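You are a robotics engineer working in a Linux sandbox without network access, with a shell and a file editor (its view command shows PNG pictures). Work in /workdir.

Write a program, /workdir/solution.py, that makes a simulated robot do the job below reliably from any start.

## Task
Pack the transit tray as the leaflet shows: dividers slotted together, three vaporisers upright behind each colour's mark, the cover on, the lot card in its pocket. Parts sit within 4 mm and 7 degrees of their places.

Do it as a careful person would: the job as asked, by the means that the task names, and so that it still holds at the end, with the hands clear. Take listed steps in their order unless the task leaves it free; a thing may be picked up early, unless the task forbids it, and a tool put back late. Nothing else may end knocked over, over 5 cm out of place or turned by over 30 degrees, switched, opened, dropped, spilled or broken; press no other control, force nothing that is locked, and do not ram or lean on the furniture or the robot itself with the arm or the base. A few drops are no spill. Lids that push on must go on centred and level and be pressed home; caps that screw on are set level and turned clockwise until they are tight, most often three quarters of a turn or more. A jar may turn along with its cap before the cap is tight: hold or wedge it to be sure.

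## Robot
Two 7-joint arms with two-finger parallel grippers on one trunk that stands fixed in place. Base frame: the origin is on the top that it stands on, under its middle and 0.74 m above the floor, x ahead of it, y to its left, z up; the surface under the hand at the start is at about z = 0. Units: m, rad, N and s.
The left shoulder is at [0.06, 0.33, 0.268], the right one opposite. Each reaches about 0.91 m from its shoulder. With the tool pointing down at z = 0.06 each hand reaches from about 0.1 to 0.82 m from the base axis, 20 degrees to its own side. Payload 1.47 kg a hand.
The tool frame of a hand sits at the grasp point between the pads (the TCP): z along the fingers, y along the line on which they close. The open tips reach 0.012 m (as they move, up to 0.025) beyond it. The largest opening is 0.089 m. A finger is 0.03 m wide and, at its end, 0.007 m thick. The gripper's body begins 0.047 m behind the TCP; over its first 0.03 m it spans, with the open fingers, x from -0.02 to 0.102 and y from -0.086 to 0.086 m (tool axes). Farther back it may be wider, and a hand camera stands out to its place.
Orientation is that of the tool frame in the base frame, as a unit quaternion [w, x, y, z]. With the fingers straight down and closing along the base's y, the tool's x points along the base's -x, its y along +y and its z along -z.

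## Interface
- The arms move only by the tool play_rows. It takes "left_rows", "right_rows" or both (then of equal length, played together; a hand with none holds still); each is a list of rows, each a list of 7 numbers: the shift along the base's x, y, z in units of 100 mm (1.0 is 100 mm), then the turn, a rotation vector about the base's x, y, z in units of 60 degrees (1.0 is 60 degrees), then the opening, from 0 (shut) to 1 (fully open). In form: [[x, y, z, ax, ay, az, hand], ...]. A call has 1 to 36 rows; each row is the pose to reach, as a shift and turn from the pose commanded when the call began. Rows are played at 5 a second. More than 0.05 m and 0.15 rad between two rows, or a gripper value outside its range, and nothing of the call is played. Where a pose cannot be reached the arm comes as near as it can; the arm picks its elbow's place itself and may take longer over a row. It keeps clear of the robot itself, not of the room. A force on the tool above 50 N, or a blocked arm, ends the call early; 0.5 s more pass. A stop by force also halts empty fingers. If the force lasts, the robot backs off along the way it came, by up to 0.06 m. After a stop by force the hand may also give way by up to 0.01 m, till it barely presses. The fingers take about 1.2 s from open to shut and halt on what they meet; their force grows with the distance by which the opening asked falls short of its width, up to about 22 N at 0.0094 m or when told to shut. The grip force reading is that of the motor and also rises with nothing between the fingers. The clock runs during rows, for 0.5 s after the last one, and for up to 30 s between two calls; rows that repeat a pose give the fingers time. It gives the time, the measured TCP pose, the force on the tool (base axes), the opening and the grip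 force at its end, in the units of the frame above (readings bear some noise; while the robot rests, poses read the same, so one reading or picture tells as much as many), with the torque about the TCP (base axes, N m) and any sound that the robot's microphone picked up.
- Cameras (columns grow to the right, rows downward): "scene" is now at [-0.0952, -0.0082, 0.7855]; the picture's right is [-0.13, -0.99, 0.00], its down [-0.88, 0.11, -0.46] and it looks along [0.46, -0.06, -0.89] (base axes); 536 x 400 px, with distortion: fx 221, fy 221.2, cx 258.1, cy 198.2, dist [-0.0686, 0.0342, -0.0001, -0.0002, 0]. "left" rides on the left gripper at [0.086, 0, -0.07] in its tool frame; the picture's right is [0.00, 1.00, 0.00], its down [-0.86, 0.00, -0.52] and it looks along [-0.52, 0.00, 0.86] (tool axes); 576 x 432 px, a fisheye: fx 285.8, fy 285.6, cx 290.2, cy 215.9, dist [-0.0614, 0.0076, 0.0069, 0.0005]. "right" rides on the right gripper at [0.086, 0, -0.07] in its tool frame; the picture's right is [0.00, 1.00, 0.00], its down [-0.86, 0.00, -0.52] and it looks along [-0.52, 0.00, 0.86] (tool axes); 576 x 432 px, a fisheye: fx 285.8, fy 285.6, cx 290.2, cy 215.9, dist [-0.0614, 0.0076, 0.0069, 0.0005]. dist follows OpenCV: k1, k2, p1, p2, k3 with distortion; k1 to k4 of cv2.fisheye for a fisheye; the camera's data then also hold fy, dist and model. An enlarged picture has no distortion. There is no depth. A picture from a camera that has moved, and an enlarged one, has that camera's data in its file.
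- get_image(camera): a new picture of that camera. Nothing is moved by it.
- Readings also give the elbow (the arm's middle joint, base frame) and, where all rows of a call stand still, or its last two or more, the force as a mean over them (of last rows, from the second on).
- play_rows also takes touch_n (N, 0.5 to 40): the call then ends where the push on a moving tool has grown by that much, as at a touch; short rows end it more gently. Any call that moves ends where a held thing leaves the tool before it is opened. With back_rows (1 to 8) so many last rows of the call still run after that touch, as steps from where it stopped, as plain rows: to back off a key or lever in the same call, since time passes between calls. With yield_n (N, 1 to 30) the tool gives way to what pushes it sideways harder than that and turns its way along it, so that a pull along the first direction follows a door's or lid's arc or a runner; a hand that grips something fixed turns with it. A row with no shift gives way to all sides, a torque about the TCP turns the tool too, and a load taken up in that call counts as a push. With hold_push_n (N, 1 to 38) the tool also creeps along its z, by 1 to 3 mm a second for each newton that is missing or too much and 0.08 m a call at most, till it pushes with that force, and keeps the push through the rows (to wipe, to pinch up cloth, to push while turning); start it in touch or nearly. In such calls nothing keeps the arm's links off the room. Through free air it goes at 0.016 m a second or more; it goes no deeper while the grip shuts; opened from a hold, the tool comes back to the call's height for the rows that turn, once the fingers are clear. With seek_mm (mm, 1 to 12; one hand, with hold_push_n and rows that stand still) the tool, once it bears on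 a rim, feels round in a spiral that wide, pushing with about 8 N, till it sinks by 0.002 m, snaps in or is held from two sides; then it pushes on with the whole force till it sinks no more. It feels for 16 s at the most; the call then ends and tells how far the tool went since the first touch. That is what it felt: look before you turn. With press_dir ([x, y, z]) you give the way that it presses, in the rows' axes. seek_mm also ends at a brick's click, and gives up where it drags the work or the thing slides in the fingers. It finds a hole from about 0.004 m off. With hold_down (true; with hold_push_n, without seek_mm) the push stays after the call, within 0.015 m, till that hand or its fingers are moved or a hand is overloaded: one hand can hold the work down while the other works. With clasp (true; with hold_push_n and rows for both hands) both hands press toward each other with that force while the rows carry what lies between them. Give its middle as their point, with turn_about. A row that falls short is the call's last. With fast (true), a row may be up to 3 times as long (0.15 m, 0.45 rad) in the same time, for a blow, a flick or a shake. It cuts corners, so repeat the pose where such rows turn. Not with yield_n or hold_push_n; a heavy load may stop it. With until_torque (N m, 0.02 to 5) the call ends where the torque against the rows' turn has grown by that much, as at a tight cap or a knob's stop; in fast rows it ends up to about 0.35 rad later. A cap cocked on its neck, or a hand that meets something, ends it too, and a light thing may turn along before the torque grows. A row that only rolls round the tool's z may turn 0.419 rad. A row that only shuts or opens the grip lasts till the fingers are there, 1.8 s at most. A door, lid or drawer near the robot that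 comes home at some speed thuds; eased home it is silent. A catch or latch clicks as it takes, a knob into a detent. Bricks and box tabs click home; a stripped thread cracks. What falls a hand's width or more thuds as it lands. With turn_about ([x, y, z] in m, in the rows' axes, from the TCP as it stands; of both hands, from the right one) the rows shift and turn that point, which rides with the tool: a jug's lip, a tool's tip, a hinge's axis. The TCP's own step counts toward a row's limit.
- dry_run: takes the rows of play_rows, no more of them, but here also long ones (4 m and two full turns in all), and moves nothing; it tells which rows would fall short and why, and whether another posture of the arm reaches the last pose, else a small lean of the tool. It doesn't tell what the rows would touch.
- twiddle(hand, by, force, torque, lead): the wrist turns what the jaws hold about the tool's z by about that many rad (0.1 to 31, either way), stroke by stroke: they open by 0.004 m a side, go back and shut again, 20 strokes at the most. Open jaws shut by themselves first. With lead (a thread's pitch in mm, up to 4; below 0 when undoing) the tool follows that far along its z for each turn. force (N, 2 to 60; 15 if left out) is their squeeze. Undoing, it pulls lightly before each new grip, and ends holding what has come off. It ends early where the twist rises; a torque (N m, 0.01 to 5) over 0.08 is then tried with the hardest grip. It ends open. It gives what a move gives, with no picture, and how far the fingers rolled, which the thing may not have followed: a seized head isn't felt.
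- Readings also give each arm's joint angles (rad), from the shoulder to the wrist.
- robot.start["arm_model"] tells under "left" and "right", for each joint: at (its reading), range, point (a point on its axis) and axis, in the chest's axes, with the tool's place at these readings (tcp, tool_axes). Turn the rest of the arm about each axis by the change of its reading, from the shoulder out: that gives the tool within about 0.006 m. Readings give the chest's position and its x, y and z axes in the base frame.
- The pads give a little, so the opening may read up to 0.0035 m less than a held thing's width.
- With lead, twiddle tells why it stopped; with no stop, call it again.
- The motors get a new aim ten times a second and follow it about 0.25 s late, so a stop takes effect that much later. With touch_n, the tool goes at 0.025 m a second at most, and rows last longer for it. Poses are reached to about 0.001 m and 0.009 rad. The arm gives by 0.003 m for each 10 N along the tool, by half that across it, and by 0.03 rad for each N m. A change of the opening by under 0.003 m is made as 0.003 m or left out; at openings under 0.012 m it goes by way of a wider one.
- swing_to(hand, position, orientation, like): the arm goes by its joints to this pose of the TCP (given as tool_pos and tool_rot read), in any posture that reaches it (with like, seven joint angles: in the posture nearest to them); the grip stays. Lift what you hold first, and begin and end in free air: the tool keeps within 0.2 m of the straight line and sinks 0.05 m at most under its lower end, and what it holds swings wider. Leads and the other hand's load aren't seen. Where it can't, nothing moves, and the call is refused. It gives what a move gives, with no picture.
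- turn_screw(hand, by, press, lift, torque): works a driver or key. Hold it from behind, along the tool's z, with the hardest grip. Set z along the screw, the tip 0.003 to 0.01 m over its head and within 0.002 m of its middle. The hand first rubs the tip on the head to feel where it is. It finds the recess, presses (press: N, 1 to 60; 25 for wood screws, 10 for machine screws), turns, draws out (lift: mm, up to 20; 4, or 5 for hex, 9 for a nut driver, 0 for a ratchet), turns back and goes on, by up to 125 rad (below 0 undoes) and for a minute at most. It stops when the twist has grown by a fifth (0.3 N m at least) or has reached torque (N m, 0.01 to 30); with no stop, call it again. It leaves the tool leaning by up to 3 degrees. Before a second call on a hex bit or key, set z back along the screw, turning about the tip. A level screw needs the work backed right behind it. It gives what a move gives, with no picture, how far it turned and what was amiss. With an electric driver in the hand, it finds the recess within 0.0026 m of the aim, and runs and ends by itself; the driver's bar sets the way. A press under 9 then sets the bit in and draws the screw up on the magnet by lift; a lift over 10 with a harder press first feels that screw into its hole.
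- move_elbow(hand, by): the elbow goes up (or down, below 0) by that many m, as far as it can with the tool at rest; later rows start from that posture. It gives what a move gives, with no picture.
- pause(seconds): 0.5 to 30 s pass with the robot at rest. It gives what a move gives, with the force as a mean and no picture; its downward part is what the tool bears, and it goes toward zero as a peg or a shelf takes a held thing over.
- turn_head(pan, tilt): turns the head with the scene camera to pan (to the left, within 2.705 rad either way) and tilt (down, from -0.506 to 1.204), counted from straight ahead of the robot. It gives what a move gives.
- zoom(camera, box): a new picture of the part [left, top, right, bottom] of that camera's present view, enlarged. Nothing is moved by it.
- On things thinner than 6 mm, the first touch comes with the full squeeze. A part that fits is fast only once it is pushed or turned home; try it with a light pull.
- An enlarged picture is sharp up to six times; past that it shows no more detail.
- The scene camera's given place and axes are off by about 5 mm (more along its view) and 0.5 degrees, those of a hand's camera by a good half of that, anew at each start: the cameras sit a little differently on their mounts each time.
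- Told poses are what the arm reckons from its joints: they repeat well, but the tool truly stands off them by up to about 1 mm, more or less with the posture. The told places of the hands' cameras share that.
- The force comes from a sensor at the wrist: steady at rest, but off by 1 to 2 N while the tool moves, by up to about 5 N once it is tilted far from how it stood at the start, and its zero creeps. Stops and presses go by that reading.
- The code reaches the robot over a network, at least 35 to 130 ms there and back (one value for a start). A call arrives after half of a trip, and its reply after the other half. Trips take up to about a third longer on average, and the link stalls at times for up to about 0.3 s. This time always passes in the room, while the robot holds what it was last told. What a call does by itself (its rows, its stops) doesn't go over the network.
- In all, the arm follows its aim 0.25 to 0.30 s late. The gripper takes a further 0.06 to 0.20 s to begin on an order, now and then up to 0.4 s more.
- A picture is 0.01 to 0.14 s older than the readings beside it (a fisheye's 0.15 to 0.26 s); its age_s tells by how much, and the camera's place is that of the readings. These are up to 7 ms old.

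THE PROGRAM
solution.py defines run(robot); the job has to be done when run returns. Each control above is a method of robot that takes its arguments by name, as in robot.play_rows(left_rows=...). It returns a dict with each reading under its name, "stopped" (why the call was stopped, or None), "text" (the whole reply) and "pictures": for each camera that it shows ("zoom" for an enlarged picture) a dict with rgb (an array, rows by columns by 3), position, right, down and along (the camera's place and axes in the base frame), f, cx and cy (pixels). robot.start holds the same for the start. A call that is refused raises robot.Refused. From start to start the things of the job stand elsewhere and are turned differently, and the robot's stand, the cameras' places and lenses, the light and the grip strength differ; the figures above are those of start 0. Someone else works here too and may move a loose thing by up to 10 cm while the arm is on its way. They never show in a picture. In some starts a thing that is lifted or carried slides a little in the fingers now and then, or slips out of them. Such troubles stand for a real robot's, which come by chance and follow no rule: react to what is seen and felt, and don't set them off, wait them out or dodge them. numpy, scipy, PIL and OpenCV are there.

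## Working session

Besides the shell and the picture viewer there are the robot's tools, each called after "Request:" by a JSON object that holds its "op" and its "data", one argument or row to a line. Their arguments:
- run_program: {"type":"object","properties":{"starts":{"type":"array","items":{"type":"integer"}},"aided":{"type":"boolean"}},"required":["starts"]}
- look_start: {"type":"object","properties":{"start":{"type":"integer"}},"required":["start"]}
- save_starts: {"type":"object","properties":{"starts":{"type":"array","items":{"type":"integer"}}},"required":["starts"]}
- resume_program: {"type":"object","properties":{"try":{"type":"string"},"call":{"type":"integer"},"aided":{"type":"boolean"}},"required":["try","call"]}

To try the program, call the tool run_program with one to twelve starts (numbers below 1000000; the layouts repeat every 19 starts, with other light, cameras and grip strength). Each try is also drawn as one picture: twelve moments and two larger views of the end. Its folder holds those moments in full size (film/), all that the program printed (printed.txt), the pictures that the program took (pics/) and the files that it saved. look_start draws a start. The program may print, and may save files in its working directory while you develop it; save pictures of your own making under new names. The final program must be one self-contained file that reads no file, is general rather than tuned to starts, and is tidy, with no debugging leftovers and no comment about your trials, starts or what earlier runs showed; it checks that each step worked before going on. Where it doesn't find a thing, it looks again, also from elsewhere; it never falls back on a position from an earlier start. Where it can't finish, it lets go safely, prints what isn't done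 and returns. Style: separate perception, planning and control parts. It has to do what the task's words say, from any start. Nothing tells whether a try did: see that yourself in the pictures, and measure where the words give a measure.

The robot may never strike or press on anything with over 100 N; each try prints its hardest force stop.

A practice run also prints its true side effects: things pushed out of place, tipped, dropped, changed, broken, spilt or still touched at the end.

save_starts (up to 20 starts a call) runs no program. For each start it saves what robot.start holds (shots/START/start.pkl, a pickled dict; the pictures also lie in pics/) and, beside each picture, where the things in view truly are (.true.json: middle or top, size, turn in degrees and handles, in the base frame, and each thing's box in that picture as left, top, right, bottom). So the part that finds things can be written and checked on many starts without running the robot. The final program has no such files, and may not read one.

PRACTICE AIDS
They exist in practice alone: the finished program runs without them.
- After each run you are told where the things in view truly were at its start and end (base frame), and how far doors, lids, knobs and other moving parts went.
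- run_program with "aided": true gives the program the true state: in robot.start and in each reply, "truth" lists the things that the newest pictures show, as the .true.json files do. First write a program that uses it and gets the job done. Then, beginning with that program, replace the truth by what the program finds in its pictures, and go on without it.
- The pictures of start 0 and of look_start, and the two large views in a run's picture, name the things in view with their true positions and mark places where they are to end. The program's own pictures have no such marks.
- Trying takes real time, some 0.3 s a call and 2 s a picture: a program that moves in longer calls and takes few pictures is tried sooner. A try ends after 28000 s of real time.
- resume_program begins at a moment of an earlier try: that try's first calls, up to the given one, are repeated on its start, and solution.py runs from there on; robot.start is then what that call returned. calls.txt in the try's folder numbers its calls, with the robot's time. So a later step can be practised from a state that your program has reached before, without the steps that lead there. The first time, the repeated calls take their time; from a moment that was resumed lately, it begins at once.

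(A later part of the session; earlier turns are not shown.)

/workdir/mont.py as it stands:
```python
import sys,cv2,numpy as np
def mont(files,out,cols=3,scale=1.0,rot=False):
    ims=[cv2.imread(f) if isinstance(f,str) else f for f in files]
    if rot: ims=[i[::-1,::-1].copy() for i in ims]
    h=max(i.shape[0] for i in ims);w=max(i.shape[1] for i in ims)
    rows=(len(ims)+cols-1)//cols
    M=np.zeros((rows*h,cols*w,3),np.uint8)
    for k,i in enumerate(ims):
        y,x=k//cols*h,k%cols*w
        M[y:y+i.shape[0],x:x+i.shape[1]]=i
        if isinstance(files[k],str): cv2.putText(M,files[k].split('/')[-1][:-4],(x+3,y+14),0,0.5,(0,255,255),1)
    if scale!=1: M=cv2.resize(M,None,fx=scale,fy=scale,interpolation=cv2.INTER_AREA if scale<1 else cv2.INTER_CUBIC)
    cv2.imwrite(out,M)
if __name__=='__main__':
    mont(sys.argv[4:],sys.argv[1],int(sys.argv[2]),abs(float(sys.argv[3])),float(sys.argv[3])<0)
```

Request:
{"op": "run_program", "data": {
  "starts": [212,213,214,215,216,217,218,219,220,221,222,223]
}}

```text
start 212: the program ran to its end; ended at 1108 s after 642 calls; force stops 0; side effects: none; picture: runs/047_start212/film.png
truly, at the start (base frame, m): transit tray middle [0.241, -0.108, 0.019], turned 60.0 degrees; long divider middle [0.377, -0.137, 0.027], turned -80.0 degrees; long divider middle [0.4, -0.133, 0.027], turned -80.0 degrees; short divider middle [0.424, -0.128, 0.027], turned -80.0 degrees; short divider middle [0.447, -0.124, 0.027], turned -80.0 degrees; short divider middle [0.471, -0.12, 0.027], turned -80.0 degrees; lot card middle [0.495, -0.115, 0.03], turned -80.0 degrees; pink vaporiser middle [0.448, 0.269, 0.055], turned -124.0 degrees; pink vaporiser middle [0.367, 0.17, 0.055], turned -72.0 degrees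; pink vaporiser middle [0.186, 0.211, 0.055], turned -117.0 degrees; orange vaporiser middle [0.434, 0.184, 0.055], turned -96.0 degrees; orange vaporiser middle [0.188, 0.12, 0.055], turned -74.0 degrees; orange vaporiser middle [0.22, 0.045, 0.055], turned -74.0 degrees; white vaporiser middle [0.27, 0.161, 0.055], turned -111.0 degrees; white vaporiser middle [0.357, 0.101, 0.055], turned -83.0 degrees; white vaporiser middle [0.407, 0.053, 0.055], turned -99.0 degrees
truly, at the end (base frame, m): transit tray middle [0.242, -0.111, 0.019], turned 59.0 degrees; long divider middle [0.226, -0.11, 0.027], turned -121.0 degrees; long divider middle [0.25, -0.124, 0.027], turned -121.0 degrees; short divider middle [0.26, -0.08, 0.027], turned -30.0 degrees; lot card middle [0.29, -0.027, 0.03], turned 149.0 degrees; pink vaporiser middle [0.182, -0.156, 0.059], turned -121.0 degrees; pink vaporiser middle [0.206, -0.171, 0.059], turned -121.0 degrees; pink vaporiser middle [0.232, -0.186, 0.059], turned 59.0 degrees; orange vaporiser middle [0.228, -0.135, 0.059], turned -121.0 degrees; orange vaporiser middle [0.253, -0.149, 0.059], turned 60.0 degrees; orange vaporiser middle [0.203, -0.121, 0.059], turned 59.0 degrees; white vaporiser middle [0.274, -0.113, 0.059], turned -121.0 degrees; white vaporiser middle [0.226, -0.084, 0.059], turned -120.0 degrees; white vaporiser middle [0.25, -0.098, 0.059], turned -120.0 degrees; teal vaporiser middle [0.246, -0.048, 0.059], turned -121.0 degrees; teal vaporiser middle [0.296, -0.076, 0.059], turned -121.0 degrees
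cover: the right arm was held up: stopped in row 6 (right hand): the held thing left the tool; the commanded pose is now the measured one
cover: the right arm was held up: stopped in row 7 (right hand): the held thing left the tool; the commanded pose is now the measured one

start 213: the program ran to its end; ended at 991 s after 571 calls; force stops 0; side effects: none; picture: runs/047_start213/film.png
truly, at the start (base frame, m): transit tray middle [0.229, -0.043, 0.019], turned -93.0 degrees; long divider middle [0.327, -0.05, 0.027], turned -89.0 degrees; long divider middle [0.351, -0.049, 0.027], turned -89.0 degrees; short divider middle [0.375, -0.049, 0.027], turned -89.0 degrees; short divider middle [0.399, -0.049, 0.027], turned -89.0 degrees; short divider middle [0.423, -0.048, 0.027], turned -89.0 degrees; lot card middle [0.447, -0.048, 0.03], turned -89.0 degrees; pink vaporiser middle [0.388, 0.277, 0.055], turned 102.0 degrees; pink vaporiser middle [0.302, 0.22, 0.055], turned -90.0 degrees; pink vaporiser middle [0.118, 0.246, 0.055], turned -96.0 degrees; orange vaporiser middle [0.427, 0.09, 0.055], turned -121.0 degrees; orange vaporiser middle [0.095, 0.094, 0.055], turned -99.0 degrees; orange vaporiser middle [0.095, 0.15, 0.055], turned -96.0 degrees; white vaporiser middle [0.203, 0.226, 0.055], turned -95.0 degrees; white vaporiser middle [0.21, 0.125, 0.055], turned -85.0 degrees; white vaporiser middle [0.357, 0.115, 0.055], turned -60.0 degrees
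truly, at the end (base frame, m): transit tray middle [0.23, -0.047, 0.019], turned -93.0 degrees; long divider middle [0.245, -0.041, 0.027], turned -93.0 degrees; long divider middle [0.216, -0.039, 0.027], turned -93.0 degrees; short divider middle [0.231, -0.04, 0.027], turned -3.0 degrees; short divider middle [0.233, 0.003, 0.027], turned -3.0 degrees; short divider middle [0.228, -0.082, 0.027], turned -3.0 degrees; lot card middle [0.225, -0.143, 0.03], turned -3.0 degrees; pink vaporiser middle [0.263, 0.022, 0.059], turned 87.0 degrees; pink vaporiser middle [0.233, 0.023, 0.059], turned -93.0 degrees; pink vaporiser middle [0.206, 0.025, 0.059], turned -93.0 degrees; orange vaporiser middle [0.232, -0.02, 0.059], turned -93.0 degrees; orange vaporiser middle [0.204, -0.018, 0.059], turned 87.0 degrees; orange vaporiser middle [0.261, -0.021, 0.059], turned -94.0 degrees; white vaporiser middle [0.202, -0.061, 0.059], turned -94.0 degrees; white vaporiser middle [0.258, -0.064, 0.059], turned -93.0 degrees; white vaporiser middle [0.23, -0.062, 0.059], turned -93.0 degrees

start 214: the program ran to its end; ended at 1093 s after 607 calls; force stops 0; side effects: none; picture: runs/047_start214/film.png
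truly, at the start (base frame, m): transit tray middle [0.235, -0.058, 0.019], turned -76.0 degrees; long divider middle [0.372, -0.04, 0.027], turned -116.0 degrees; long divider middle [0.394, -0.05, 0.027], turned -116.0 degrees; short divider middle [0.415, -0.061, 0.027], turned -116.0 degrees; short divider middle [0.437, -0.071, 0.027], turned -116.0 degrees; short divider middle [0.459, -0.082, 0.027], turned -116.0 degrees; lot card middle [0.48, -0.092, 0.03], turned -116.0 degrees; pink vaporiser middle [0.321, 0.292, 0.055], turned -110.0 degrees; pink vaporiser middle [0.366, 0.154, 0.055], turned -75.0 degrees; pink vaporiser middle [0.105, 0.12, 0.055], turned -92.0 degrees; orange vaporiser middle [0.443, 0.181, 0.055], turned -94.0 degrees; orange vaporiser middle [0.218, 0.093, 0.055], turned -82.0 degrees; orange vaporiser middle [0.152, 0.1, 0.055], turned -85.0 degrees; white vaporiser middle [0.308, 0.176, 0.055], turned -92.0 degrees; white vaporiser middle [0.366, 0.085, 0.055], turned -96.0 degrees; white vaporiser middle [0.473, 0.081, 0.055], turned -112.0 degrees
truly, at the end (base frame, m): transit tray middle [0.233, -0.059, 0.019], turned -76.0 degrees; long divider middle [0.245, -0.049, 0.027], turned -76.0 degrees; long divider middle [0.217, -0.056, 0.027], turned -76.0 degrees; short divider middle [0.231, -0.053, 0.027], turned -166.0 degrees; short divider middle [0.221, -0.011, 0.027], turned -166.0 degrees; short divider middle [0.241, -0.094, 0.027], turned -166.0 degrees; lot card middle [0.255, -0.153, 0.03], turned 14.0 degrees; pink vaporiser middle [0.244, 0.016, 0.059], turned -76.0 degrees; pink vaporiser middle [0.217, 0.008, 0.059], turned -76.0 degrees; pink vaporiser middle [0.189, 0.002, 0.059], turned -76.0 degrees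; orange vaporiser middle [0.198, -0.038, 0.059], turned -76.0 degrees; orange vaporiser middle [0.255, -0.025, 0.059], turned -76.0 degrees; orange vaporiser middle [0.227, -0.033, 0.059], turned -76.0 degrees; white vaporiser middle [0.265, -0.067, 0.059], turned -76.0 degrees; white vaporiser middle [0.237, -0.074, 0.059], turned -76.0 degrees; white vaporiser middle [0.209, -0.08, 0.059], turned -76.0 degrees
short divider: the right arm was held up: stopped in row 5 (right hand): the held thing left the tool; the commanded pose is now the measured one

start 215: the program ran to its end; ended at 1037 s after 553 calls; force stops 0; side effects: none; picture: runs/047_start215/film.png
truly, at the start (base frame, m): transit tray middle [0.26, -0.264, 0.019], turned -92.0 degrees; long divider middle [0.356, -0.257, 0.027], turned -97.0 degrees; long divider middle [0.38, -0.26, 0.027], turned -97.0 degrees; short divider middle [0.404, -0.263, 0.027], turned -97.0 degrees; short divider middle [0.428, -0.266, 0.027], turned -97.0 degrees; short divider middle [0.452, -0.269, 0.027], turned -97.0 degrees; lot card middle [0.475, -0.272, 0.03], turned -97.0 degrees; pink vaporiser middle [0.491, 0.031, 0.055], turned -105.0 degrees; pink vaporiser middle [0.351, -0.048, 0.055], turned -92.0 degrees; pink vaporiser middle [0.158, -0.102, 0.055], turned -68.0 degrees; orange vaporiser middle [0.419, -0.016, 0.055], turned -122.0 degrees; orange vaporiser middle [0.167, -0.158, 0.055], turned -88.0 degrees; orange vaporiser middle [0.222, -0.031, 0.055], turned -86.0 degrees; white vaporiser middle [0.216, -0.12, 0.055], turned -94.0 degrees; white vaporiser middle [0.436, -0.171, 0.055], turned -80.0 degrees; white vaporiser middle [0.425, -0.082, 0.055], turned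 -75.0 degrees
truly, at the end (base frame, m): transit tray middle [0.261, -0.266, 0.019], turned -92.0 degrees; long divider middle [0.275, -0.26, 0.027], turned -92.0 degrees; long divider middle [0.247, -0.259, 0.027], turned -92.0 degrees; short divider middle [0.261, -0.259, 0.027], turned -2.0 degrees; short divider middle [0.262, -0.216, 0.027], turned -2.0 degrees; short divider middle [0.26, -0.302, 0.027], turned 178.0 degrees; lot card middle [0.257, -0.362, 0.03], turned -2.0 degrees; pink vaporiser middle [0.236, -0.193, 0.059], turned -92.0 degrees; pink vaporiser middle [0.293, -0.195, 0.059], turned -92.0 degrees; pink vaporiser middle [0.264, -0.194, 0.059], turned -92.0 degrees; orange vaporiser middle [0.291, -0.237, 0.059], turned -92.0 degrees; orange vaporiser middle [0.232, -0.236, 0.059], turned -92.0 degrees; orange vaporiser middle [0.263, -0.237, 0.059], turned -92.0 degrees; white vaporiser middle [0.231, -0.28, 0.059], turned -92.0 degrees; white vaporiser middle [0.26, -0.28, 0.059], turned -92.0 degrees; white vaporiser middle [0.288, -0.281, 0.059], turned -92.0 degrees

start 216: the program ran to its end; ended at 1215 s after 739 calls; force stops 0; side effects: none; picture: runs/047_start216/film.png
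truly, at the start (base frame, m): transit tray middle [0.265, -0.048, 0.019], turned -86.0 degrees; long divider middle [0.375, -0.042, 0.027], turned -84.0 degrees; long divider middle [0.399, -0.04, 0.027], turned -84.0 degrees; short divider middle [0.423, -0.037, 0.027], turned -84.0 degrees; short divider middle [0.447, -0.035, 0.027], turned -84.0 degrees; short divider middle [0.471, -0.032, 0.027], turned -84.0 degrees; lot card middle [0.495, -0.03, 0.03], turned -84.0 degrees; pink vaporiser middle [0.477, 0.19, 0.055], turned -62.0 degrees; pink vaporiser middle [0.368, 0.167, 0.055], turned -70.0 degrees; pink vaporiser middle [0.175, 0.149, 0.055], turned -107.0 degrees; orange vaporiser middle [0.481, 0.066, 0.055], turned -115.0 degrees; orange vaporiser middle [0.248, 0.106, 0.055], turned -117.0 degrees; orange vaporiser middle [0.121, 0.145, 0.055], turned -107.0 degrees; white vaporiser middle [0.247, 0.188, 0.055], turned -77.0 degrees; white vaporiser middle [0.357, 0.106, 0.055], turned -95.0 degrees; white vaporiser middle [0.412, 0.095, 0.055], turned -55.0 degrees
truly, at the end (base frame, m): transit tray middle [0.268, -0.049, 0.019], turned -87.0 degrees; long divider middle [0.282, -0.041, 0.027], turned -87.0 degrees; long divider middle [0.253, -0.043, 0.027], turned -87.0 degrees; short divider middle [0.267, -0.043, 0.027], turned 3.0 degrees; short divider middle [0.265, 0.0, 0.027], turned 3.0 degrees; short divider middle [0.27, -0.085, 0.027], turned 3.0 degrees; lot card middle [0.274, -0.146, 0.03], turned 3.0 degrees; pink vaporiser middle [0.292, 0.022, 0.059], turned -87.0 degrees; pink vaporiser middle [0.264, 0.022, 0.059], turned -86.0 degrees; pink vaporiser middle [0.235, 0.02, 0.059], turned -87.0 degrees; orange vaporiser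 middle [0.266, -0.023, 0.059], turned -87.0 degrees; orange vaporiser middle [0.295, -0.021, 0.059], turned -87.0 degrees; orange vaporiser middle [0.237, -0.023, 0.059], turned -87.0 degrees; white vaporiser middle [0.239, -0.065, 0.059], turned -87.0 degrees; white vaporiser middle [0.297, -0.063, 0.059], turned -87.0 degrees; white vaporiser middle [0.269, -0.064, 0.059], turned -87.0 degrees
pink vaporiser: the left arm was held up: stopped in row 5 (left hand): the held thing left the tool; the commanded pose is now the measured one
teal vaporiser: the left arm was held up: stopped in row 7 (left hand): the held thing left the tool; the commanded pose is now the measured one
cover: the fingers missed it

start 217: the program ran to its end; ended at 981 s after 566 calls; force stops 0; side effects: none; picture: runs/047_start217/film.png
truly, at the start (base frame, m): transit tray middle [0.248, -0.065, 0.019], turned -74.0 degrees; long divider middle [0.372, -0.033, 0.027], turned -88.0 degrees; long divider middle [0.396, -0.032, 0.027], turned -88.0 degrees; short divider middle [0.42, -0.032, 0.027], turned -88.0 degrees; short divider middle [0.444, -0.031, 0.027], turned -88.0 degrees; short divider middle [0.468, -0.03, 0.027], turned -88.0 degrees; lot card middle [0.492, -0.03, 0.03], turned -88.0 degrees; pink vaporiser middle [0.427, 0.258, 0.055], turned -91.0 degrees; pink vaporiser middle [0.365, 0.177, 0.055], turned -77.0 degrees; pink vaporiser middle [0.178, 0.102, 0.055], turned -123.0 degrees; orange vaporiser middle [0.472, 0.175, 0.055], turned -82.0 degrees; orange vaporiser middle [0.257, 0.087, 0.055], turned -106.0 degrees; orange vaporiser middle [0.25, 0.154, 0.055], turned -86.0 degrees; white vaporiser middle [0.313, 0.179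, 0.055], turned -94.0 degrees; white vaporiser middle [0.354, 0.093, 0.055], turned -105.0 degrees; white vaporiser middle [0.433, 0.088, 0.055], turned -79.0 degrees
truly, at the end (base frame, m): transit tray middle [0.25, -0.064, 0.019], turned -75.0 degrees; long divider middle [0.262, -0.053, 0.027], turned -75.0 degrees; long divider middle [0.235, -0.061, 0.027], turned -75.0 degrees; short divider middle [0.248, -0.057, 0.027], turned 15.0 degrees; short divider middle [0.238, -0.016, 0.027], turned 15.0 degrees; short divider middle [0.259, -0.099, 0.027], turned -165.0 degrees; lot card middle [0.274, -0.158, 0.03], turned 15.0 degrees; pink vaporiser middle [0.205, -0.004, 0.059], turned -75.0 degrees; pink vaporiser middle [0.231, 0.005, 0.059], turned -75.0 degrees; pink vaporiser middle [0.26, 0.012, 0.059], turned -75.0 degrees; orange vaporiser middle [0.271, -0.03, 0.059], turned -75.0 degrees; orange vaporiser middle [0.215, -0.045, 0.059], turned -75.0 degrees; orange vaporiser middle [0.244, -0.037, 0.059], turned -76.0 degrees; white vaporiser middle [0.282, -0.071, 0.059], turned -75.0 degrees; white vaporiser middle [0.227, -0.085, 0.059], turned -75.0 degrees; white vaporiser middle [0.255, -0.078, 0.059], turned -76.0 degrees

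start 218: the program ran to its end; ended at 1019 s after 561 calls; force stops 0; side effects: none; picture: runs/047_start218/film.png
truly, at the start (base frame, m): transit tray middle [0.224, -0.08, 0.019], turned -99.0 degrees; long divider middle [0.332, -0.07, 0.027], turned -90.0 degrees; long divider middle [0.356, -0.07, 0.027], turned -90.0 degrees; short divider middle [0.38, -0.07, 0.027], turned -90.0 degrees; short divider middle [0.404, -0.07, 0.027], turned -90.0 degrees; short divider middle [0.428, -0.07, 0.027], turned -90.0 degrees; lot card middle [0.452, -0.07, 0.03], turned -90.0 degrees; pink vaporiser middle [0.443, 0.252, 0.055], turned -78.0 degrees; pink vaporiser middle [0.303, 0.17, 0.055], turned -96.0 degrees; pink vaporiser middle [0.109, 0.118, 0.055], turned -82.0 degrees; orange vaporiser middle [0.454, 0.157, 0.055], turned -102.0 degrees; orange vaporiser middle [0.115, -0.017, 0.055], turned -76.0 degrees; orange vaporiser middle [0.166, 0.141, 0.055], turned -120.0 degrees; white vaporiser middle [0.254, 0.176, 0.055], turned -85.0 degrees; white vaporiser middle [0.299, 0.079, 0.055], turned -79.0 degrees; white vaporiser middle [0.373, 0.13, 0.055], turned -110.0 degrees
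truly, at the end (base frame, m): transit tray middle [0.225, -0.085, 0.019], turned -99.0 degrees; long divider middle [0.24, -0.081, 0.027], turned -99.0 degrees; long divider middle [0.211, -0.076, 0.027], turned -99.0 degrees; short divider middle [0.226, -0.078, 0.027], turned -9.0 degrees; short divider middle [0.232, -0.036, 0.027], turned -9.0 degrees; short divider middle [0.219, -0.12, 0.027], turned -9.0 degrees; lot card middle [0.208, -0.18, 0.03], turned -9.0 degrees; pink vaporiser middle [0.265, -0.02, 0.059], turned -99.0 degrees; pink vaporiser middle [0.236, -0.015, 0.059], turned -99.0 degrees; pink vaporiser middle [0.209, -0.011, 0.059], turned -99.0 degrees; orange vaporiser middle [0.23, -0.058, 0.059], turned -99.0 degrees; orange vaporiser middle [0.201, -0.052, 0.059], turned -99.0 degrees; orange vaporiser middle [0.258, -0.063, 0.059], turned -100.0 degrees; white vaporiser middle [0.193, -0.094, 0.059], turned 81.0 degrees; white vaporiser middle [0.251, -0.103, 0.059], turned -99.0 degrees; white vaporiser middle [0.223, -0.098, 0.059], turned -99.0 degrees

start 219: the program ran to its end; ended at 960 s after 560 calls; force stops 0; side effects: none; picture: runs/047_start219/film.png
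truly, at the start (base frame, m): transit tray middle [0.275, -0.069, 0.019], turned -79.0 degrees; long divider middle [0.382, -0.07, 0.027], turned -90.0 degrees; long divider middle [0.406, -0.07, 0.027], turned -90.0 degrees; short divider middle [0.43, -0.07, 0.027], turned -90.0 degrees; short divider middle [0.454, -0.07, 0.027], turned -90.0 degrees; short divider middle [0.478, -0.07, 0.027], turned -90.0 degrees; lot card middle [0.502, -0.07, 0.03], turned -90.0 degrees; pink vaporiser middle [0.421, 0.257, 0.055], turned -87.0 degrees; pink vaporiser middle [0.355, 0.168, 0.055], turned -103.0 degrees; pink vaporiser middle [0.144, 0.1, 0.055], turned 170.0 degrees; orange vaporiser middle [0.434, 0.197, 0.055], turned -56.0 degrees; orange vaporiser middle [0.214, 0.08, 0.055], turned -94.0 degrees; orange vaporiser middle [0.213, 0.164, 0.055], turned -76.0 degrees; white vaporiser middle [0.267, 0.176, 0.055], turned -79.0 degrees; white vaporiser middle [0.444, 0.022, 0.055], turned -106.0 degrees; white vaporiser middle [0.407, 0.083, 0.055], turned -77.0 degrees
truly, at the end (base frame, m): transit tray middle [0.279, -0.07, 0.019], turned -80.0 degrees; long divider middle [0.292, -0.06, 0.027], turned -80.0 degrees; long divider middle [0.264, -0.065, 0.027], turned -80.0 degrees; short divider middle [0.277, -0.063, 0.027], turned 10.0 degrees; short divider middle [0.27, -0.021, 0.027], turned 10.0 degrees; short divider middle [0.285, -0.105, 0.027], turned 10.0 degrees; lot card middle [0.295, -0.165, 0.03], turned 10.0 degrees; pink vaporiser middle [0.295, 0.004, 0.059], turned -80.0 degrees; pink vaporiser middle [0.266, 0.001, 0.059], turned -80.0 degrees; pink vaporiser middle [0.238, -0.005, 0.059], turned 100.0 degrees; orange vaporiser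 middle [0.303, -0.037, 0.059], turned -80.0 degrees; orange vaporiser middle [0.274, -0.043, 0.059], turned -80.0 degrees; orange vaporiser middle [0.246, -0.048, 0.059], turned -80.0 degrees; white vaporiser middle [0.31, -0.079, 0.059], turned -80.0 degrees; white vaporiser middle [0.253, -0.089, 0.059], turned -80.0 degrees; white vaporiser middle [0.282, -0.084, 0.059], turned -80.0 degrees

start 220: the program ran to its end; ended at 1028 s after 569 calls; force stops 0; side effects: none; picture: runs/047_start220/film.png
truly, at the start (base frame, m): transit tray middle [0.282, -0.105, 0.019], turned -97.0 degrees; long divider middle [0.382, -0.07, 0.027], turned -90.0 degrees; long divider middle [0.406, -0.07, 0.027], turned -90.0 degrees; short divider middle [0.43, -0.07, 0.027], turned -90.0 degrees; short divider middle [0.454, -0.07, 0.027], turned -90.0 degrees; short divider middle [0.478, -0.07, 0.027], turned -90.0 degrees; lot card middle [0.502, -0.07, 0.03], turned -90.0 degrees; pink vaporiser middle [0.463, 0.257, 0.055], turned -125.0 degrees; pink vaporiser middle [0.365, 0.175, 0.055], turned -98.0 degrees; pink vaporiser middle [0.193, 0.261, 0.055], turned -111.0 degrees; orange vaporiser middle [0.476, 0.166, 0.055], turned -72.0 degrees; orange vaporiser middle [0.172, 0.027, 0.055], turned -55.0 degrees; orange vaporiser middle [0.239, 0.158, 0.055], turned -90.0 degrees; white vaporiser middle [0.197, 0.126, 0.055], turned -82.0 degrees; white vaporiser middle [0.375, 0.079, 0.055], turned -71.0 degrees; white vaporiser middle [0.314, 0.178, 0.055], turned -68.0 degrees
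truly, at the end (base frame, m): transit tray middle [0.28, -0.107, 0.019], turned -98.0 degrees; long divider middle [0.294, -0.102, 0.027], turned -98.0 degrees; long divider middle [0.267, -0.098, 0.027], turned -98.0 degrees; short divider middle [0.281, -0.1, 0.027], turned 172.0 degrees; short divider middle [0.286, -0.058, 0.027], turned 173.0 degrees; short divider middle [0.275, -0.142, 0.027], turned 173.0 degrees; lot card middle [0.267, -0.202, 0.03], turned -8.0 degrees; pink vaporiser middle [0.289, -0.037, 0.059], turned -98.0 degrees; pink vaporiser middle [0.317, -0.041, 0.059], turned -98.0 degrees; pink vaporiser middle [0.262, -0.033, 0.059], turned -98.0 degrees; orange vaporiser middle [0.312, -0.082, 0.059], turned -97.0 degrees; orange vaporiser middle [0.284, -0.08, 0.059], turned -97.0 degrees; orange vaporiser middle [0.256, -0.075, 0.059], turned -97.0 degrees; white vaporiser middle [0.249, -0.117, 0.059], turned -97.0 degrees; white vaporiser middle [0.278, -0.121, 0.059], turned -98.0 degrees; white vaporiser middle [0.306, -0.126, 0.059], turned -98.0 degrees

start 221: the program ran to its end; ended at 1574 s after 907 calls; force stops 0; side effects: none; picture: runs/047_start221/film.png
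truly, at the start (base frame, m): transit tray middle [0.284, -0.024, 0.019], turned -97.0 degrees; long divider middle [0.382, -0.02, 0.027], turned -90.0 degrees; long divider middle [0.406, -0.02, 0.027], turned -90.0 degrees; short divider middle [0.43, -0.02, 0.027], turned -90.0 degrees; short divider middle [0.454, -0.02, 0.027], turned -90.0 degrees; short divider middle [0.478, -0.02, 0.027], turned -90.0 degrees; lot card middle [0.502, -0.02, 0.03], turned -90.0 degrees; pink vaporiser middle [0.434, 0.32, 0.055], turned -115.0 degrees; pink vaporiser middle [0.348, 0.222, 0.055], turned -86.0 degrees; pink vaporiser middle [0.184, 0.166, 0.055], turned -72.0 degrees; orange vaporiser middle [0.465, 0.088, 0.055], turned -100.0 degrees; orange vaporiser middle [0.18, 0.096, 0.055], turned -111.0 degrees; orange vaporiser middle [0.233, 0.169, 0.055], turned -92.0 degrees; white vaporiser middle [0.221, 0.236, 0.055], turned -86.0 degrees; white vaporiser middle [0.36, 0.162, 0.055], turned -68.0 degrees; white vaporiser middle [0.46, 0.163, 0.055], turned -78.0 degrees
truly, at the end (base frame, m): transit tray middle [0.287, -0.026, 0.019], turned -97.0 degrees; long divider middle [0.302, -0.021, 0.027], turned -97.0 degrees; long divider middle [0.273, -0.017, 0.027], turned -97.0 degrees; short divider middle [0.287, -0.019, 0.027], turned -7.0 degrees; short divider middle [0.283, -0.062, 0.027], turned -7.0 degrees; lot card middle [0.275, -0.122, 0.03], turned -7.0 degrees; pink vaporiser middle [0.323, 0.042, 0.059], turned -97.0 degrees; pink vaporiser middle [0.295, 0.043, 0.059], turned -97.0 degrees; pink vaporiser middle [0.267, 0.047, 0.059], turned -97.0 degrees; orange vaporiser middle [0.318, -0.001, 0.059], turned 83.0 degrees; orange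 vaporiser middle [0.291, 0.001, 0.059], turned -97.0 degrees; orange vaporiser middle [0.262, 0.005, 0.059], turned -97.0 degrees; white vaporiser middle [0.257, -0.038, 0.059], turned -97.0 degrees; white vaporiser middle [0.285, -0.041, 0.059], turned -97.0 degrees; white vaporiser middle [0.313, -0.044, 0.059], turned -97.0 degrees; teal vaporiser middle [0.251, -0.079, 0.059], turned -97.0 degrees
short divider: the right arm was held up: stopped in row 6 (right hand): the held thing left the tool; the commanded pose is now the measured one
short divider: it is not where it was
short divider: the left arm was held up: stopped in row 8 (left hand): the held thing left the tool; the commanded pose is now the measured one
orange vaporiser: the left arm was held up: stopped in row 6 (left hand): the held thing left the tool; the commanded pose is now the measured one
lot card: it is not where it was

start 222: the program ran to its end; ended at 1112 s after 613 calls; force stops 0; side effects: none; picture: runs/047_start222/film.png
truly, at the start (base frame, m): transit tray middle [0.238, -0.25, 0.019], turned -87.0 degrees; long divider middle [0.372, -0.277, 0.027], turned -79.0 degrees; long divider middle [0.396, -0.272, 0.027], turned -79.0 degrees; short divider middle [0.419, -0.268, 0.027], turned -79.0 degrees; short divider middle [0.443, -0.263, 0.027], turned -79.0 degrees; short divider middle [0.466, -0.259, 0.027], turned -79.0 degrees; lot card middle [0.49, -0.254, 0.03], turned -79.0 degrees; pink vaporiser middle [0.512, 0.019, 0.055], turned -124.0 degrees; pink vaporiser middle [0.358, -0.025, 0.055], turned -80.0 degrees; pink vaporiser middle [0.253, 0.028, 0.055], turned -108.0 degrees; orange vaporiser middle [0.459, -0.027, 0.055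], turned -104.0 degrees; orange vaporiser middle [0.227, -0.108, 0.055], turned -94.0 degrees; orange vaporiser middle [0.144, -0.049, 0.055], turned -107.0 degrees; white vaporiser middle [0.312, -0.019, 0.055], turned -91.0 degrees; white vaporiser middle [0.354, -0.143, 0.055], turned -59.0 degrees; white vaporiser middle [0.43, -0.141, 0.055], turned -80.0 degrees
truly, at the end (base frame, m): transit tray middle [0.24, -0.252, 0.019], turned -87.0 degrees; long divider middle [0.254, -0.244, 0.027], turned -87.0 degrees; long divider middle [0.226, -0.245, 0.027], turned -87.0 degrees; short divider middle [0.24, -0.244, 0.027], turned 3.0 degrees; short divider middle [0.238, -0.202, 0.027], turned 3.0 degrees; short divider middle [0.242, -0.287, 0.027], turned 3.0 degrees; lot card middle [0.245, -0.349, 0.03], turned 3.0 degrees; pink vaporiser middle [0.266, -0.179, 0.059], turned -87.0 degrees; pink vaporiser middle [0.208, -0.181, 0.059], turned -87.0 degrees; pink vaporiser middle [0.237, -0.18, 0.059], turned -87.0 degrees; orange vaporiser middle [0.267, -0.221, 0.059], turned -88.0 degrees; orange vaporiser middle [0.239, -0.224, 0.059], turned -88.0 degrees; orange vaporiser middle [0.211, -0.224, 0.059], turned -87.0 degrees; white vaporiser middle [0.213, -0.266, 0.059], turned -87.0 degrees; white vaporiser middle [0.27, -0.265, 0.059], turned -87.0 degrees; white vaporiser middle [0.241, -0.266, 0.059], turned -88.0 degrees
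short divider: the right arm was held up: stopped in row 5 (right hand): the held thing left the tool; the commanded pose is now the measured one

start 223: the program ran to its end; ended at 1126 s after 585 calls; force stops 0; side effects: none; picture: runs/047_start223/film.png
truly, at the start (base frame, m): transit tray middle [0.242, -0.287, 0.019], turned -66.0 degrees; long divider middle [0.372, -0.29, 0.027], turned -90.0 degrees; long divider middle [0.396, -0.29, 0.027], turned -90.0 degrees; short divider middle [0.42, -0.29, 0.027], turned -90.0 degrees; short divider middle [0.444, -0.29, 0.027], turned -90.0 degrees; short divider middle [0.468, -0.29, 0.027], turned -90.0 degrees; lot card middle [0.492, -0.29, 0.03], turned -90.0 degrees; pink vaporiser middle [0.506, 0.007, 0.055], turned -111.0 degrees; pink vaporiser middle [0.378, -0.042, 0.055], turned -78.0 degrees; pink vaporiser middle [0.192, -0.046, 0.055], turned -130.0 degrees; orange vaporiser middle [0.471, -0.11, 0.055], turned -67.0 degrees; orange vaporiser middle [0.197, -0.116, 0.055], turned -116.0 degrees; orange vaporiser middle [0.253, -0.087, 0.055], turned -119.0 degrees; white vaporiser middle [0.308, -0.046, 0.055], turned -74.0 degrees; white vaporiser middle [0.451, -0.191, 0.055], turned -111.0 degrees; white vaporiser middle [0.409, -0.1, 0.055], turned -84.0 degrees
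truly, at the end (base frame, m): transit tray middle [0.244, -0.287, 0.019], turned -67.0 degrees; long divider middle [0.254, -0.275, 0.027], turned -67.0 degrees; long divider middle [0.228, -0.285, 0.027], turned -67.0 degrees; short divider middle [0.242, -0.28, 0.027], turned 23.0 degrees; short divider middle [0.225, -0.241, 0.027], turned 23.0 degrees; short divider middle [0.258, -0.319, 0.027], turned -158.0 degrees; lot card middle [0.281, -0.375, 0.03], turned 23.0 degrees; pink vaporiser middle [0.191, -0.233, 0.059], turned 113.0 degrees; pink vaporiser middle [0.217, -0.221, 0.059], turned -67.0 degrees; pink vaporiser middle [0.243, -0.211, 0.059], turned 113.0 degrees; orange vaporiser middle [0.26, -0.249, 0.059], turned -67.0 degrees; orange vaporiser middle [0.207, -0.272, 0.059], turned -67.0 degrees; orange vaporiser middle [0.233, -0.26, 0.059], turned -67.0 degrees; white vaporiser middle [0.276, -0.289, 0.059], turned -67.0 degrees; white vaporiser middle [0.223, -0.311, 0.059], turned -67.0 degrees; white vaporiser middle [0.249, -0.301, 0.059], turned -67.0 degrees
```

```bash
cd /workdir && cat t51.py && python3 t51.py 047 2 v/m1.jpg; ls runs/047_start212 runs/047_start212/film | head -40; for s in 212 221; do ls runs/047_start$s/pics | wc -l; done
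```

```text
import sys,glob,cv2,numpy as np
from mont import mont
b=sys.argv[1];ims=[]
for r in sorted(glob.glob(f'runs/{b}_*')):
    f=sorted(glob.glob(r+'/pics/*.png')+glob.glob(r+'/pics/*.jpg'),key=lambda p:int(p.split('/')[-1].split('_')[0]))
    im=cv2.resize(cv2.imread(f[-int(sys.argv[2])]),(400,400),interpolation=cv2.INTER_AREA);cv2.putText(im,r[-3:],(3,18),0,0.6,(0,255,255),2);ims.append(im)
mont(ims,sys.argv[3],4)
runs/047_start212:
calls.txt
film
film.png
pics
printed.txt
solution.py

runs/047_start212/film:
00_0s.png
01_33s.png
02_82s.png
03_127s.png
04_185s.png
05_257s.png
06_354s.png
07_497s.png
08_701s.png
09_822s.png
10_962s.png
11_1108s.png
198
288
```

View /workdir/v/m1.jpg

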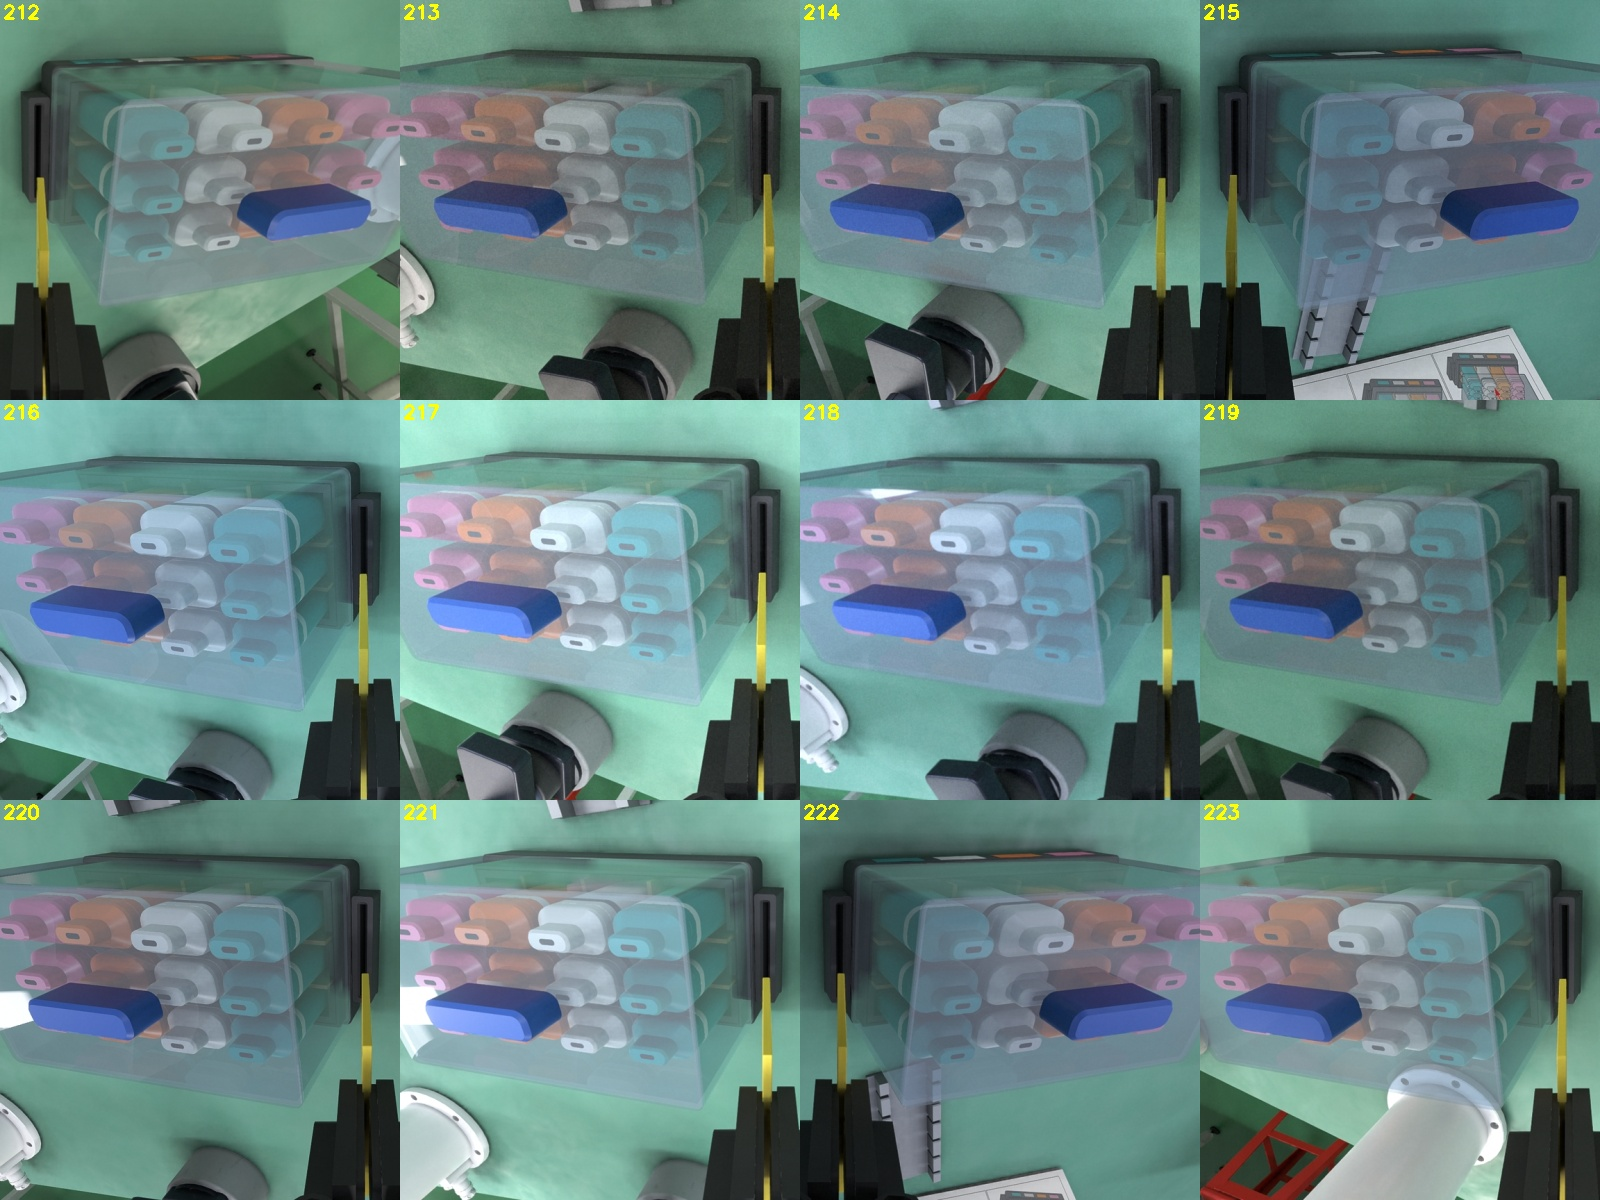

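View /workdir/runs/047_start212/film.png

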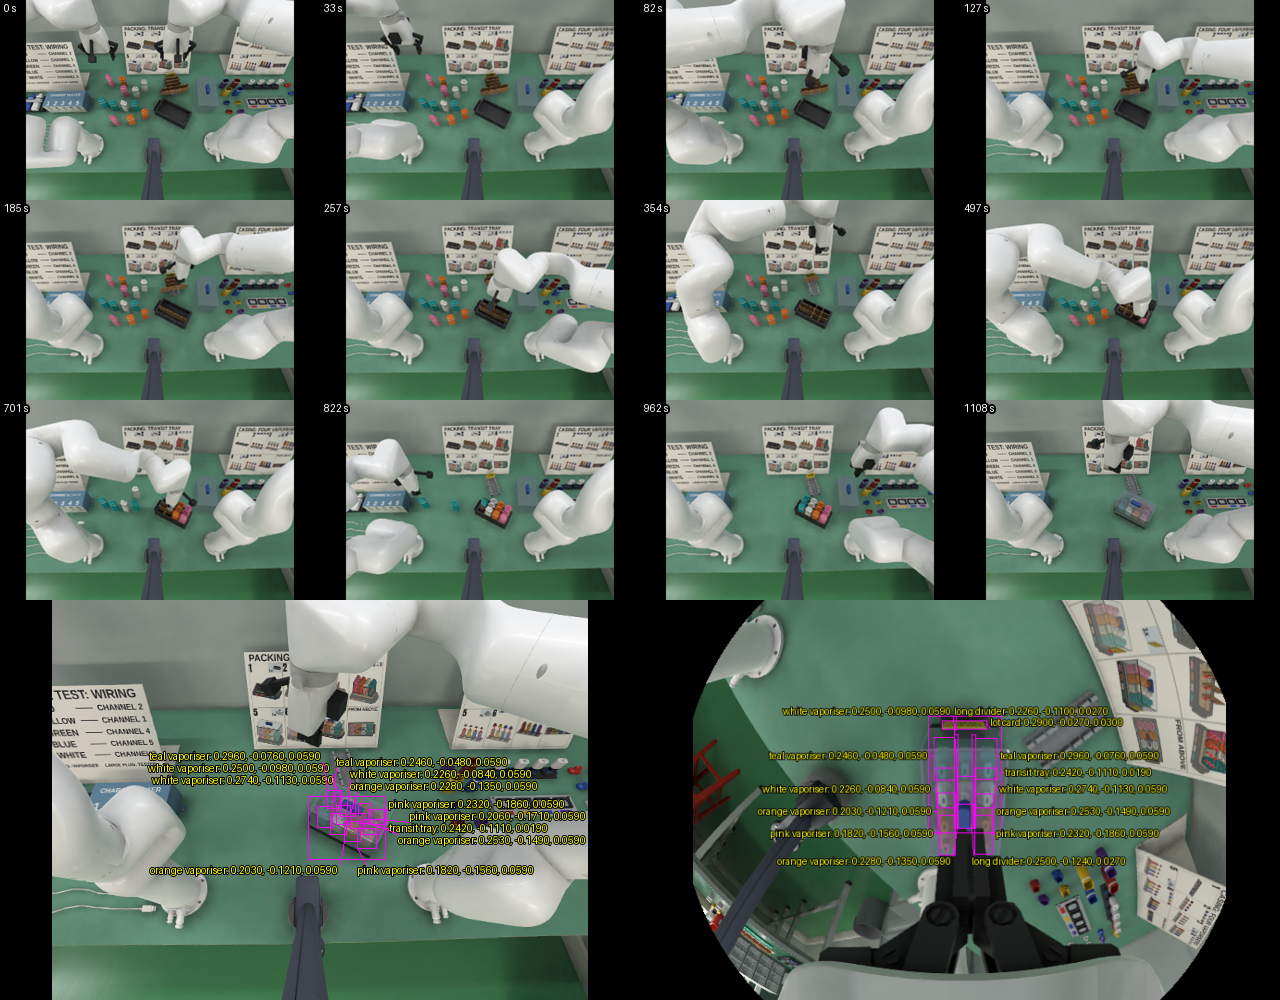

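View /workdir/runs/047_start221/film.png

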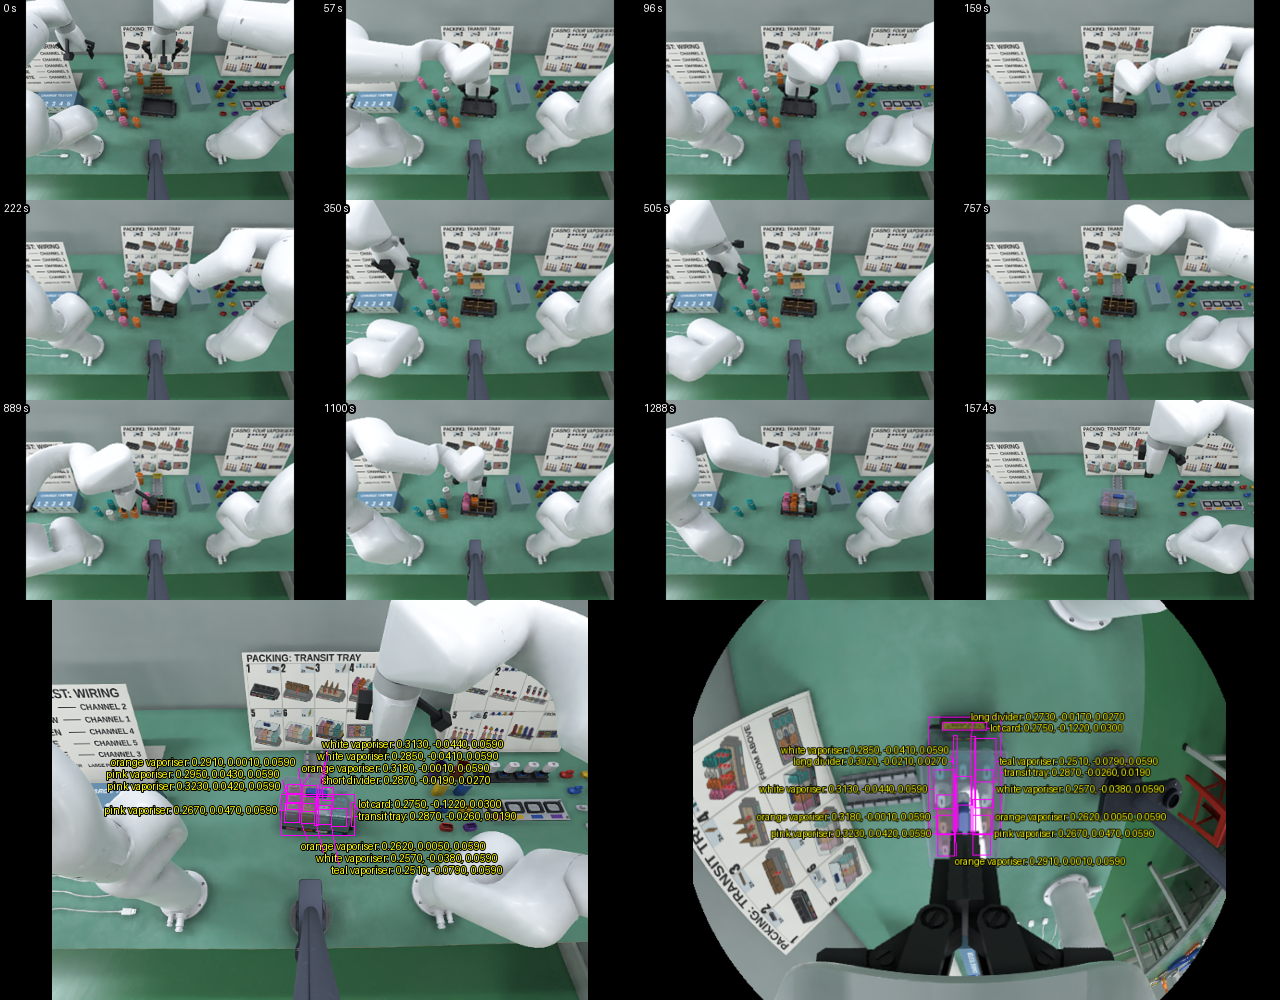

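```bash
cd /workdir && cat runs/047_start212/printed.txt; echo ---; cat runs/047_start221/printed.txt; ls runs/047_start212/pics | tr '\n' ' ' | head -c 3000
```

```text
cover: the right arm was held up: stopped in row 6 (right hand): the held thing left the tool; the commanded pose is now the measured one
cover: the right arm was held up: stopped in row 7 (right hand): the held thing left the tool; the commanded pose is now the measured one
---
short divider: the right arm was held up: stopped in row 6 (right hand): the held thing left the tool; the commanded pose is now the measured one
short divider: it is not where it was
short divider: the left arm was held up: stopped in row 8 (left hand): the held thing left the tool; the commanded pose is now the measured one
orange vaporiser: the left arm was held up: stopped in row 6 (left hand): the held thing left the tool; the commanded pose is now the measured one
lot card: it is not where it was
000_left.json 000_left.png 000_right.json 000_right.png 000_scene.json 000_scene.png 009_right.json 009_right.png 012_right.json 012_right.png 016_right.json 016_right.png 019_right.json 019_right.png 025_left.json 025_left.png 029_left.json 029_left.png 032_left.json 032_left.png 036_left.json 036_left.png 043_zoom.json 043_zoom.png 050_zoom.json 050_zoom.png 058_zoom.json 058_zoom.png 065_zoom.json 065_zoom.png 075_zoom.json 075_zoom.png 082_zoom.json 082_zoom.png 089_zoom.json 089_zoom.png 096_zoom.json 096_zoom.png 106_zoom.json 106_zoom.png 114_zoom.json 114_zoom.png 119_zoom.json 119_zoom.png 136_zoom.json 136_zoom.png 145_zoom.json 145_zoom.png 153_zoom.json 153_zoom.png 158_zoom.json 158_zoom.png 174_zoom.json 174_zoom.png 182_zoom.json 182_zoom.png 190_zoom.json 190_zoom.png 195_zoom.json 195_zoom.png 211_zoom.json 211_zoom.png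 221_zoom.json 221_zoom.png 228_zoom.json 228_zoom.png 233_zoom.json 233_zoom.png 248_zoom.json 248_zoom.png 257_zoom.json 257_zoom.png 264_zoom.json 264_zoom.png 269_zoom.json 269_zoom.png 284_zoom.json 284_zoom.png 294_zoom.json 294_zoom.png 302_zoom.json 302_zoom.png 308_zoom.json 308_zoom.png 318_zoom.json 318_zoom.png 325_zoom.json 325_zoom.png 332_zoom.json 332_zoom.png 340_zoom.json 340_zoom.png 348_zoom.json 348_zoom.png 354_zoom.json 354_zoom.png 363_zoom.json 363_zoom.png 370_zoom.json 370_zoom.png 376_zoom.json 376_zoom.png 385_zoom.json 385_zoom.png 392_zoom.json 392_zoom.png 399_zoom.json 399_zoom.png 407_zoom.json 407_zoom.png 414_zoom.json 414_zoom.png 421_zoom.json 421_zoom.png 429_zoom.json 429_zoom.png 436_zoom.json 436_zoom.png 443_zoom.json 443_zoom.png 451_zoom.json 451_zoom.png 458_zoom.json 458_zoom.png 465_zoom.json 465_zoom.png 473_zoom.json 473_zoom.png 480_zoom.json 480_zoom.png 486_zoom.json 486_zoom.png 495_zoom.json 495_zoom.png 502_zoom.json 502_zoom.png 508_zoom.json 508_zoom.png 517_zoom.json 517_zoom.png 524_zoom.json 524_zoom.png 530_zoom.json 530_zoom.png 538_zoom.json 538_zoom.png 546_zoom.json 546_zoom.png 552_zoom.json 552_zoom.png 561_zoom.json 561_zoom.png 571_right.json 571_right.png 574_right.json 574_right.png 577_right.json 577_right.png 580_right.json 580_right.png 585_left.json 585_left.png 588_left.json 588_left.png 591_left.json 591_left.png 594_left.json 594_left.png 602_zoom.json 602_zoom.png 612_right.json 612_right.png 615_right.json 615_right.png 618_right.json 618_right.png 621_right.json 621_right.png 626_left.json 626_left.png 629_left.json 629_left.png 632_left.json 632_left.png 635_left.json 635_left.png 643_zoom.json 643_zoom.png 651_zoom.json 651_zoom.png 661_zoom.json 661_zoom.png 669_zoom.json 669_zoom.png 677_zoom.json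 677_zoom.png 697_zoom.json 697_zoom.png 
```

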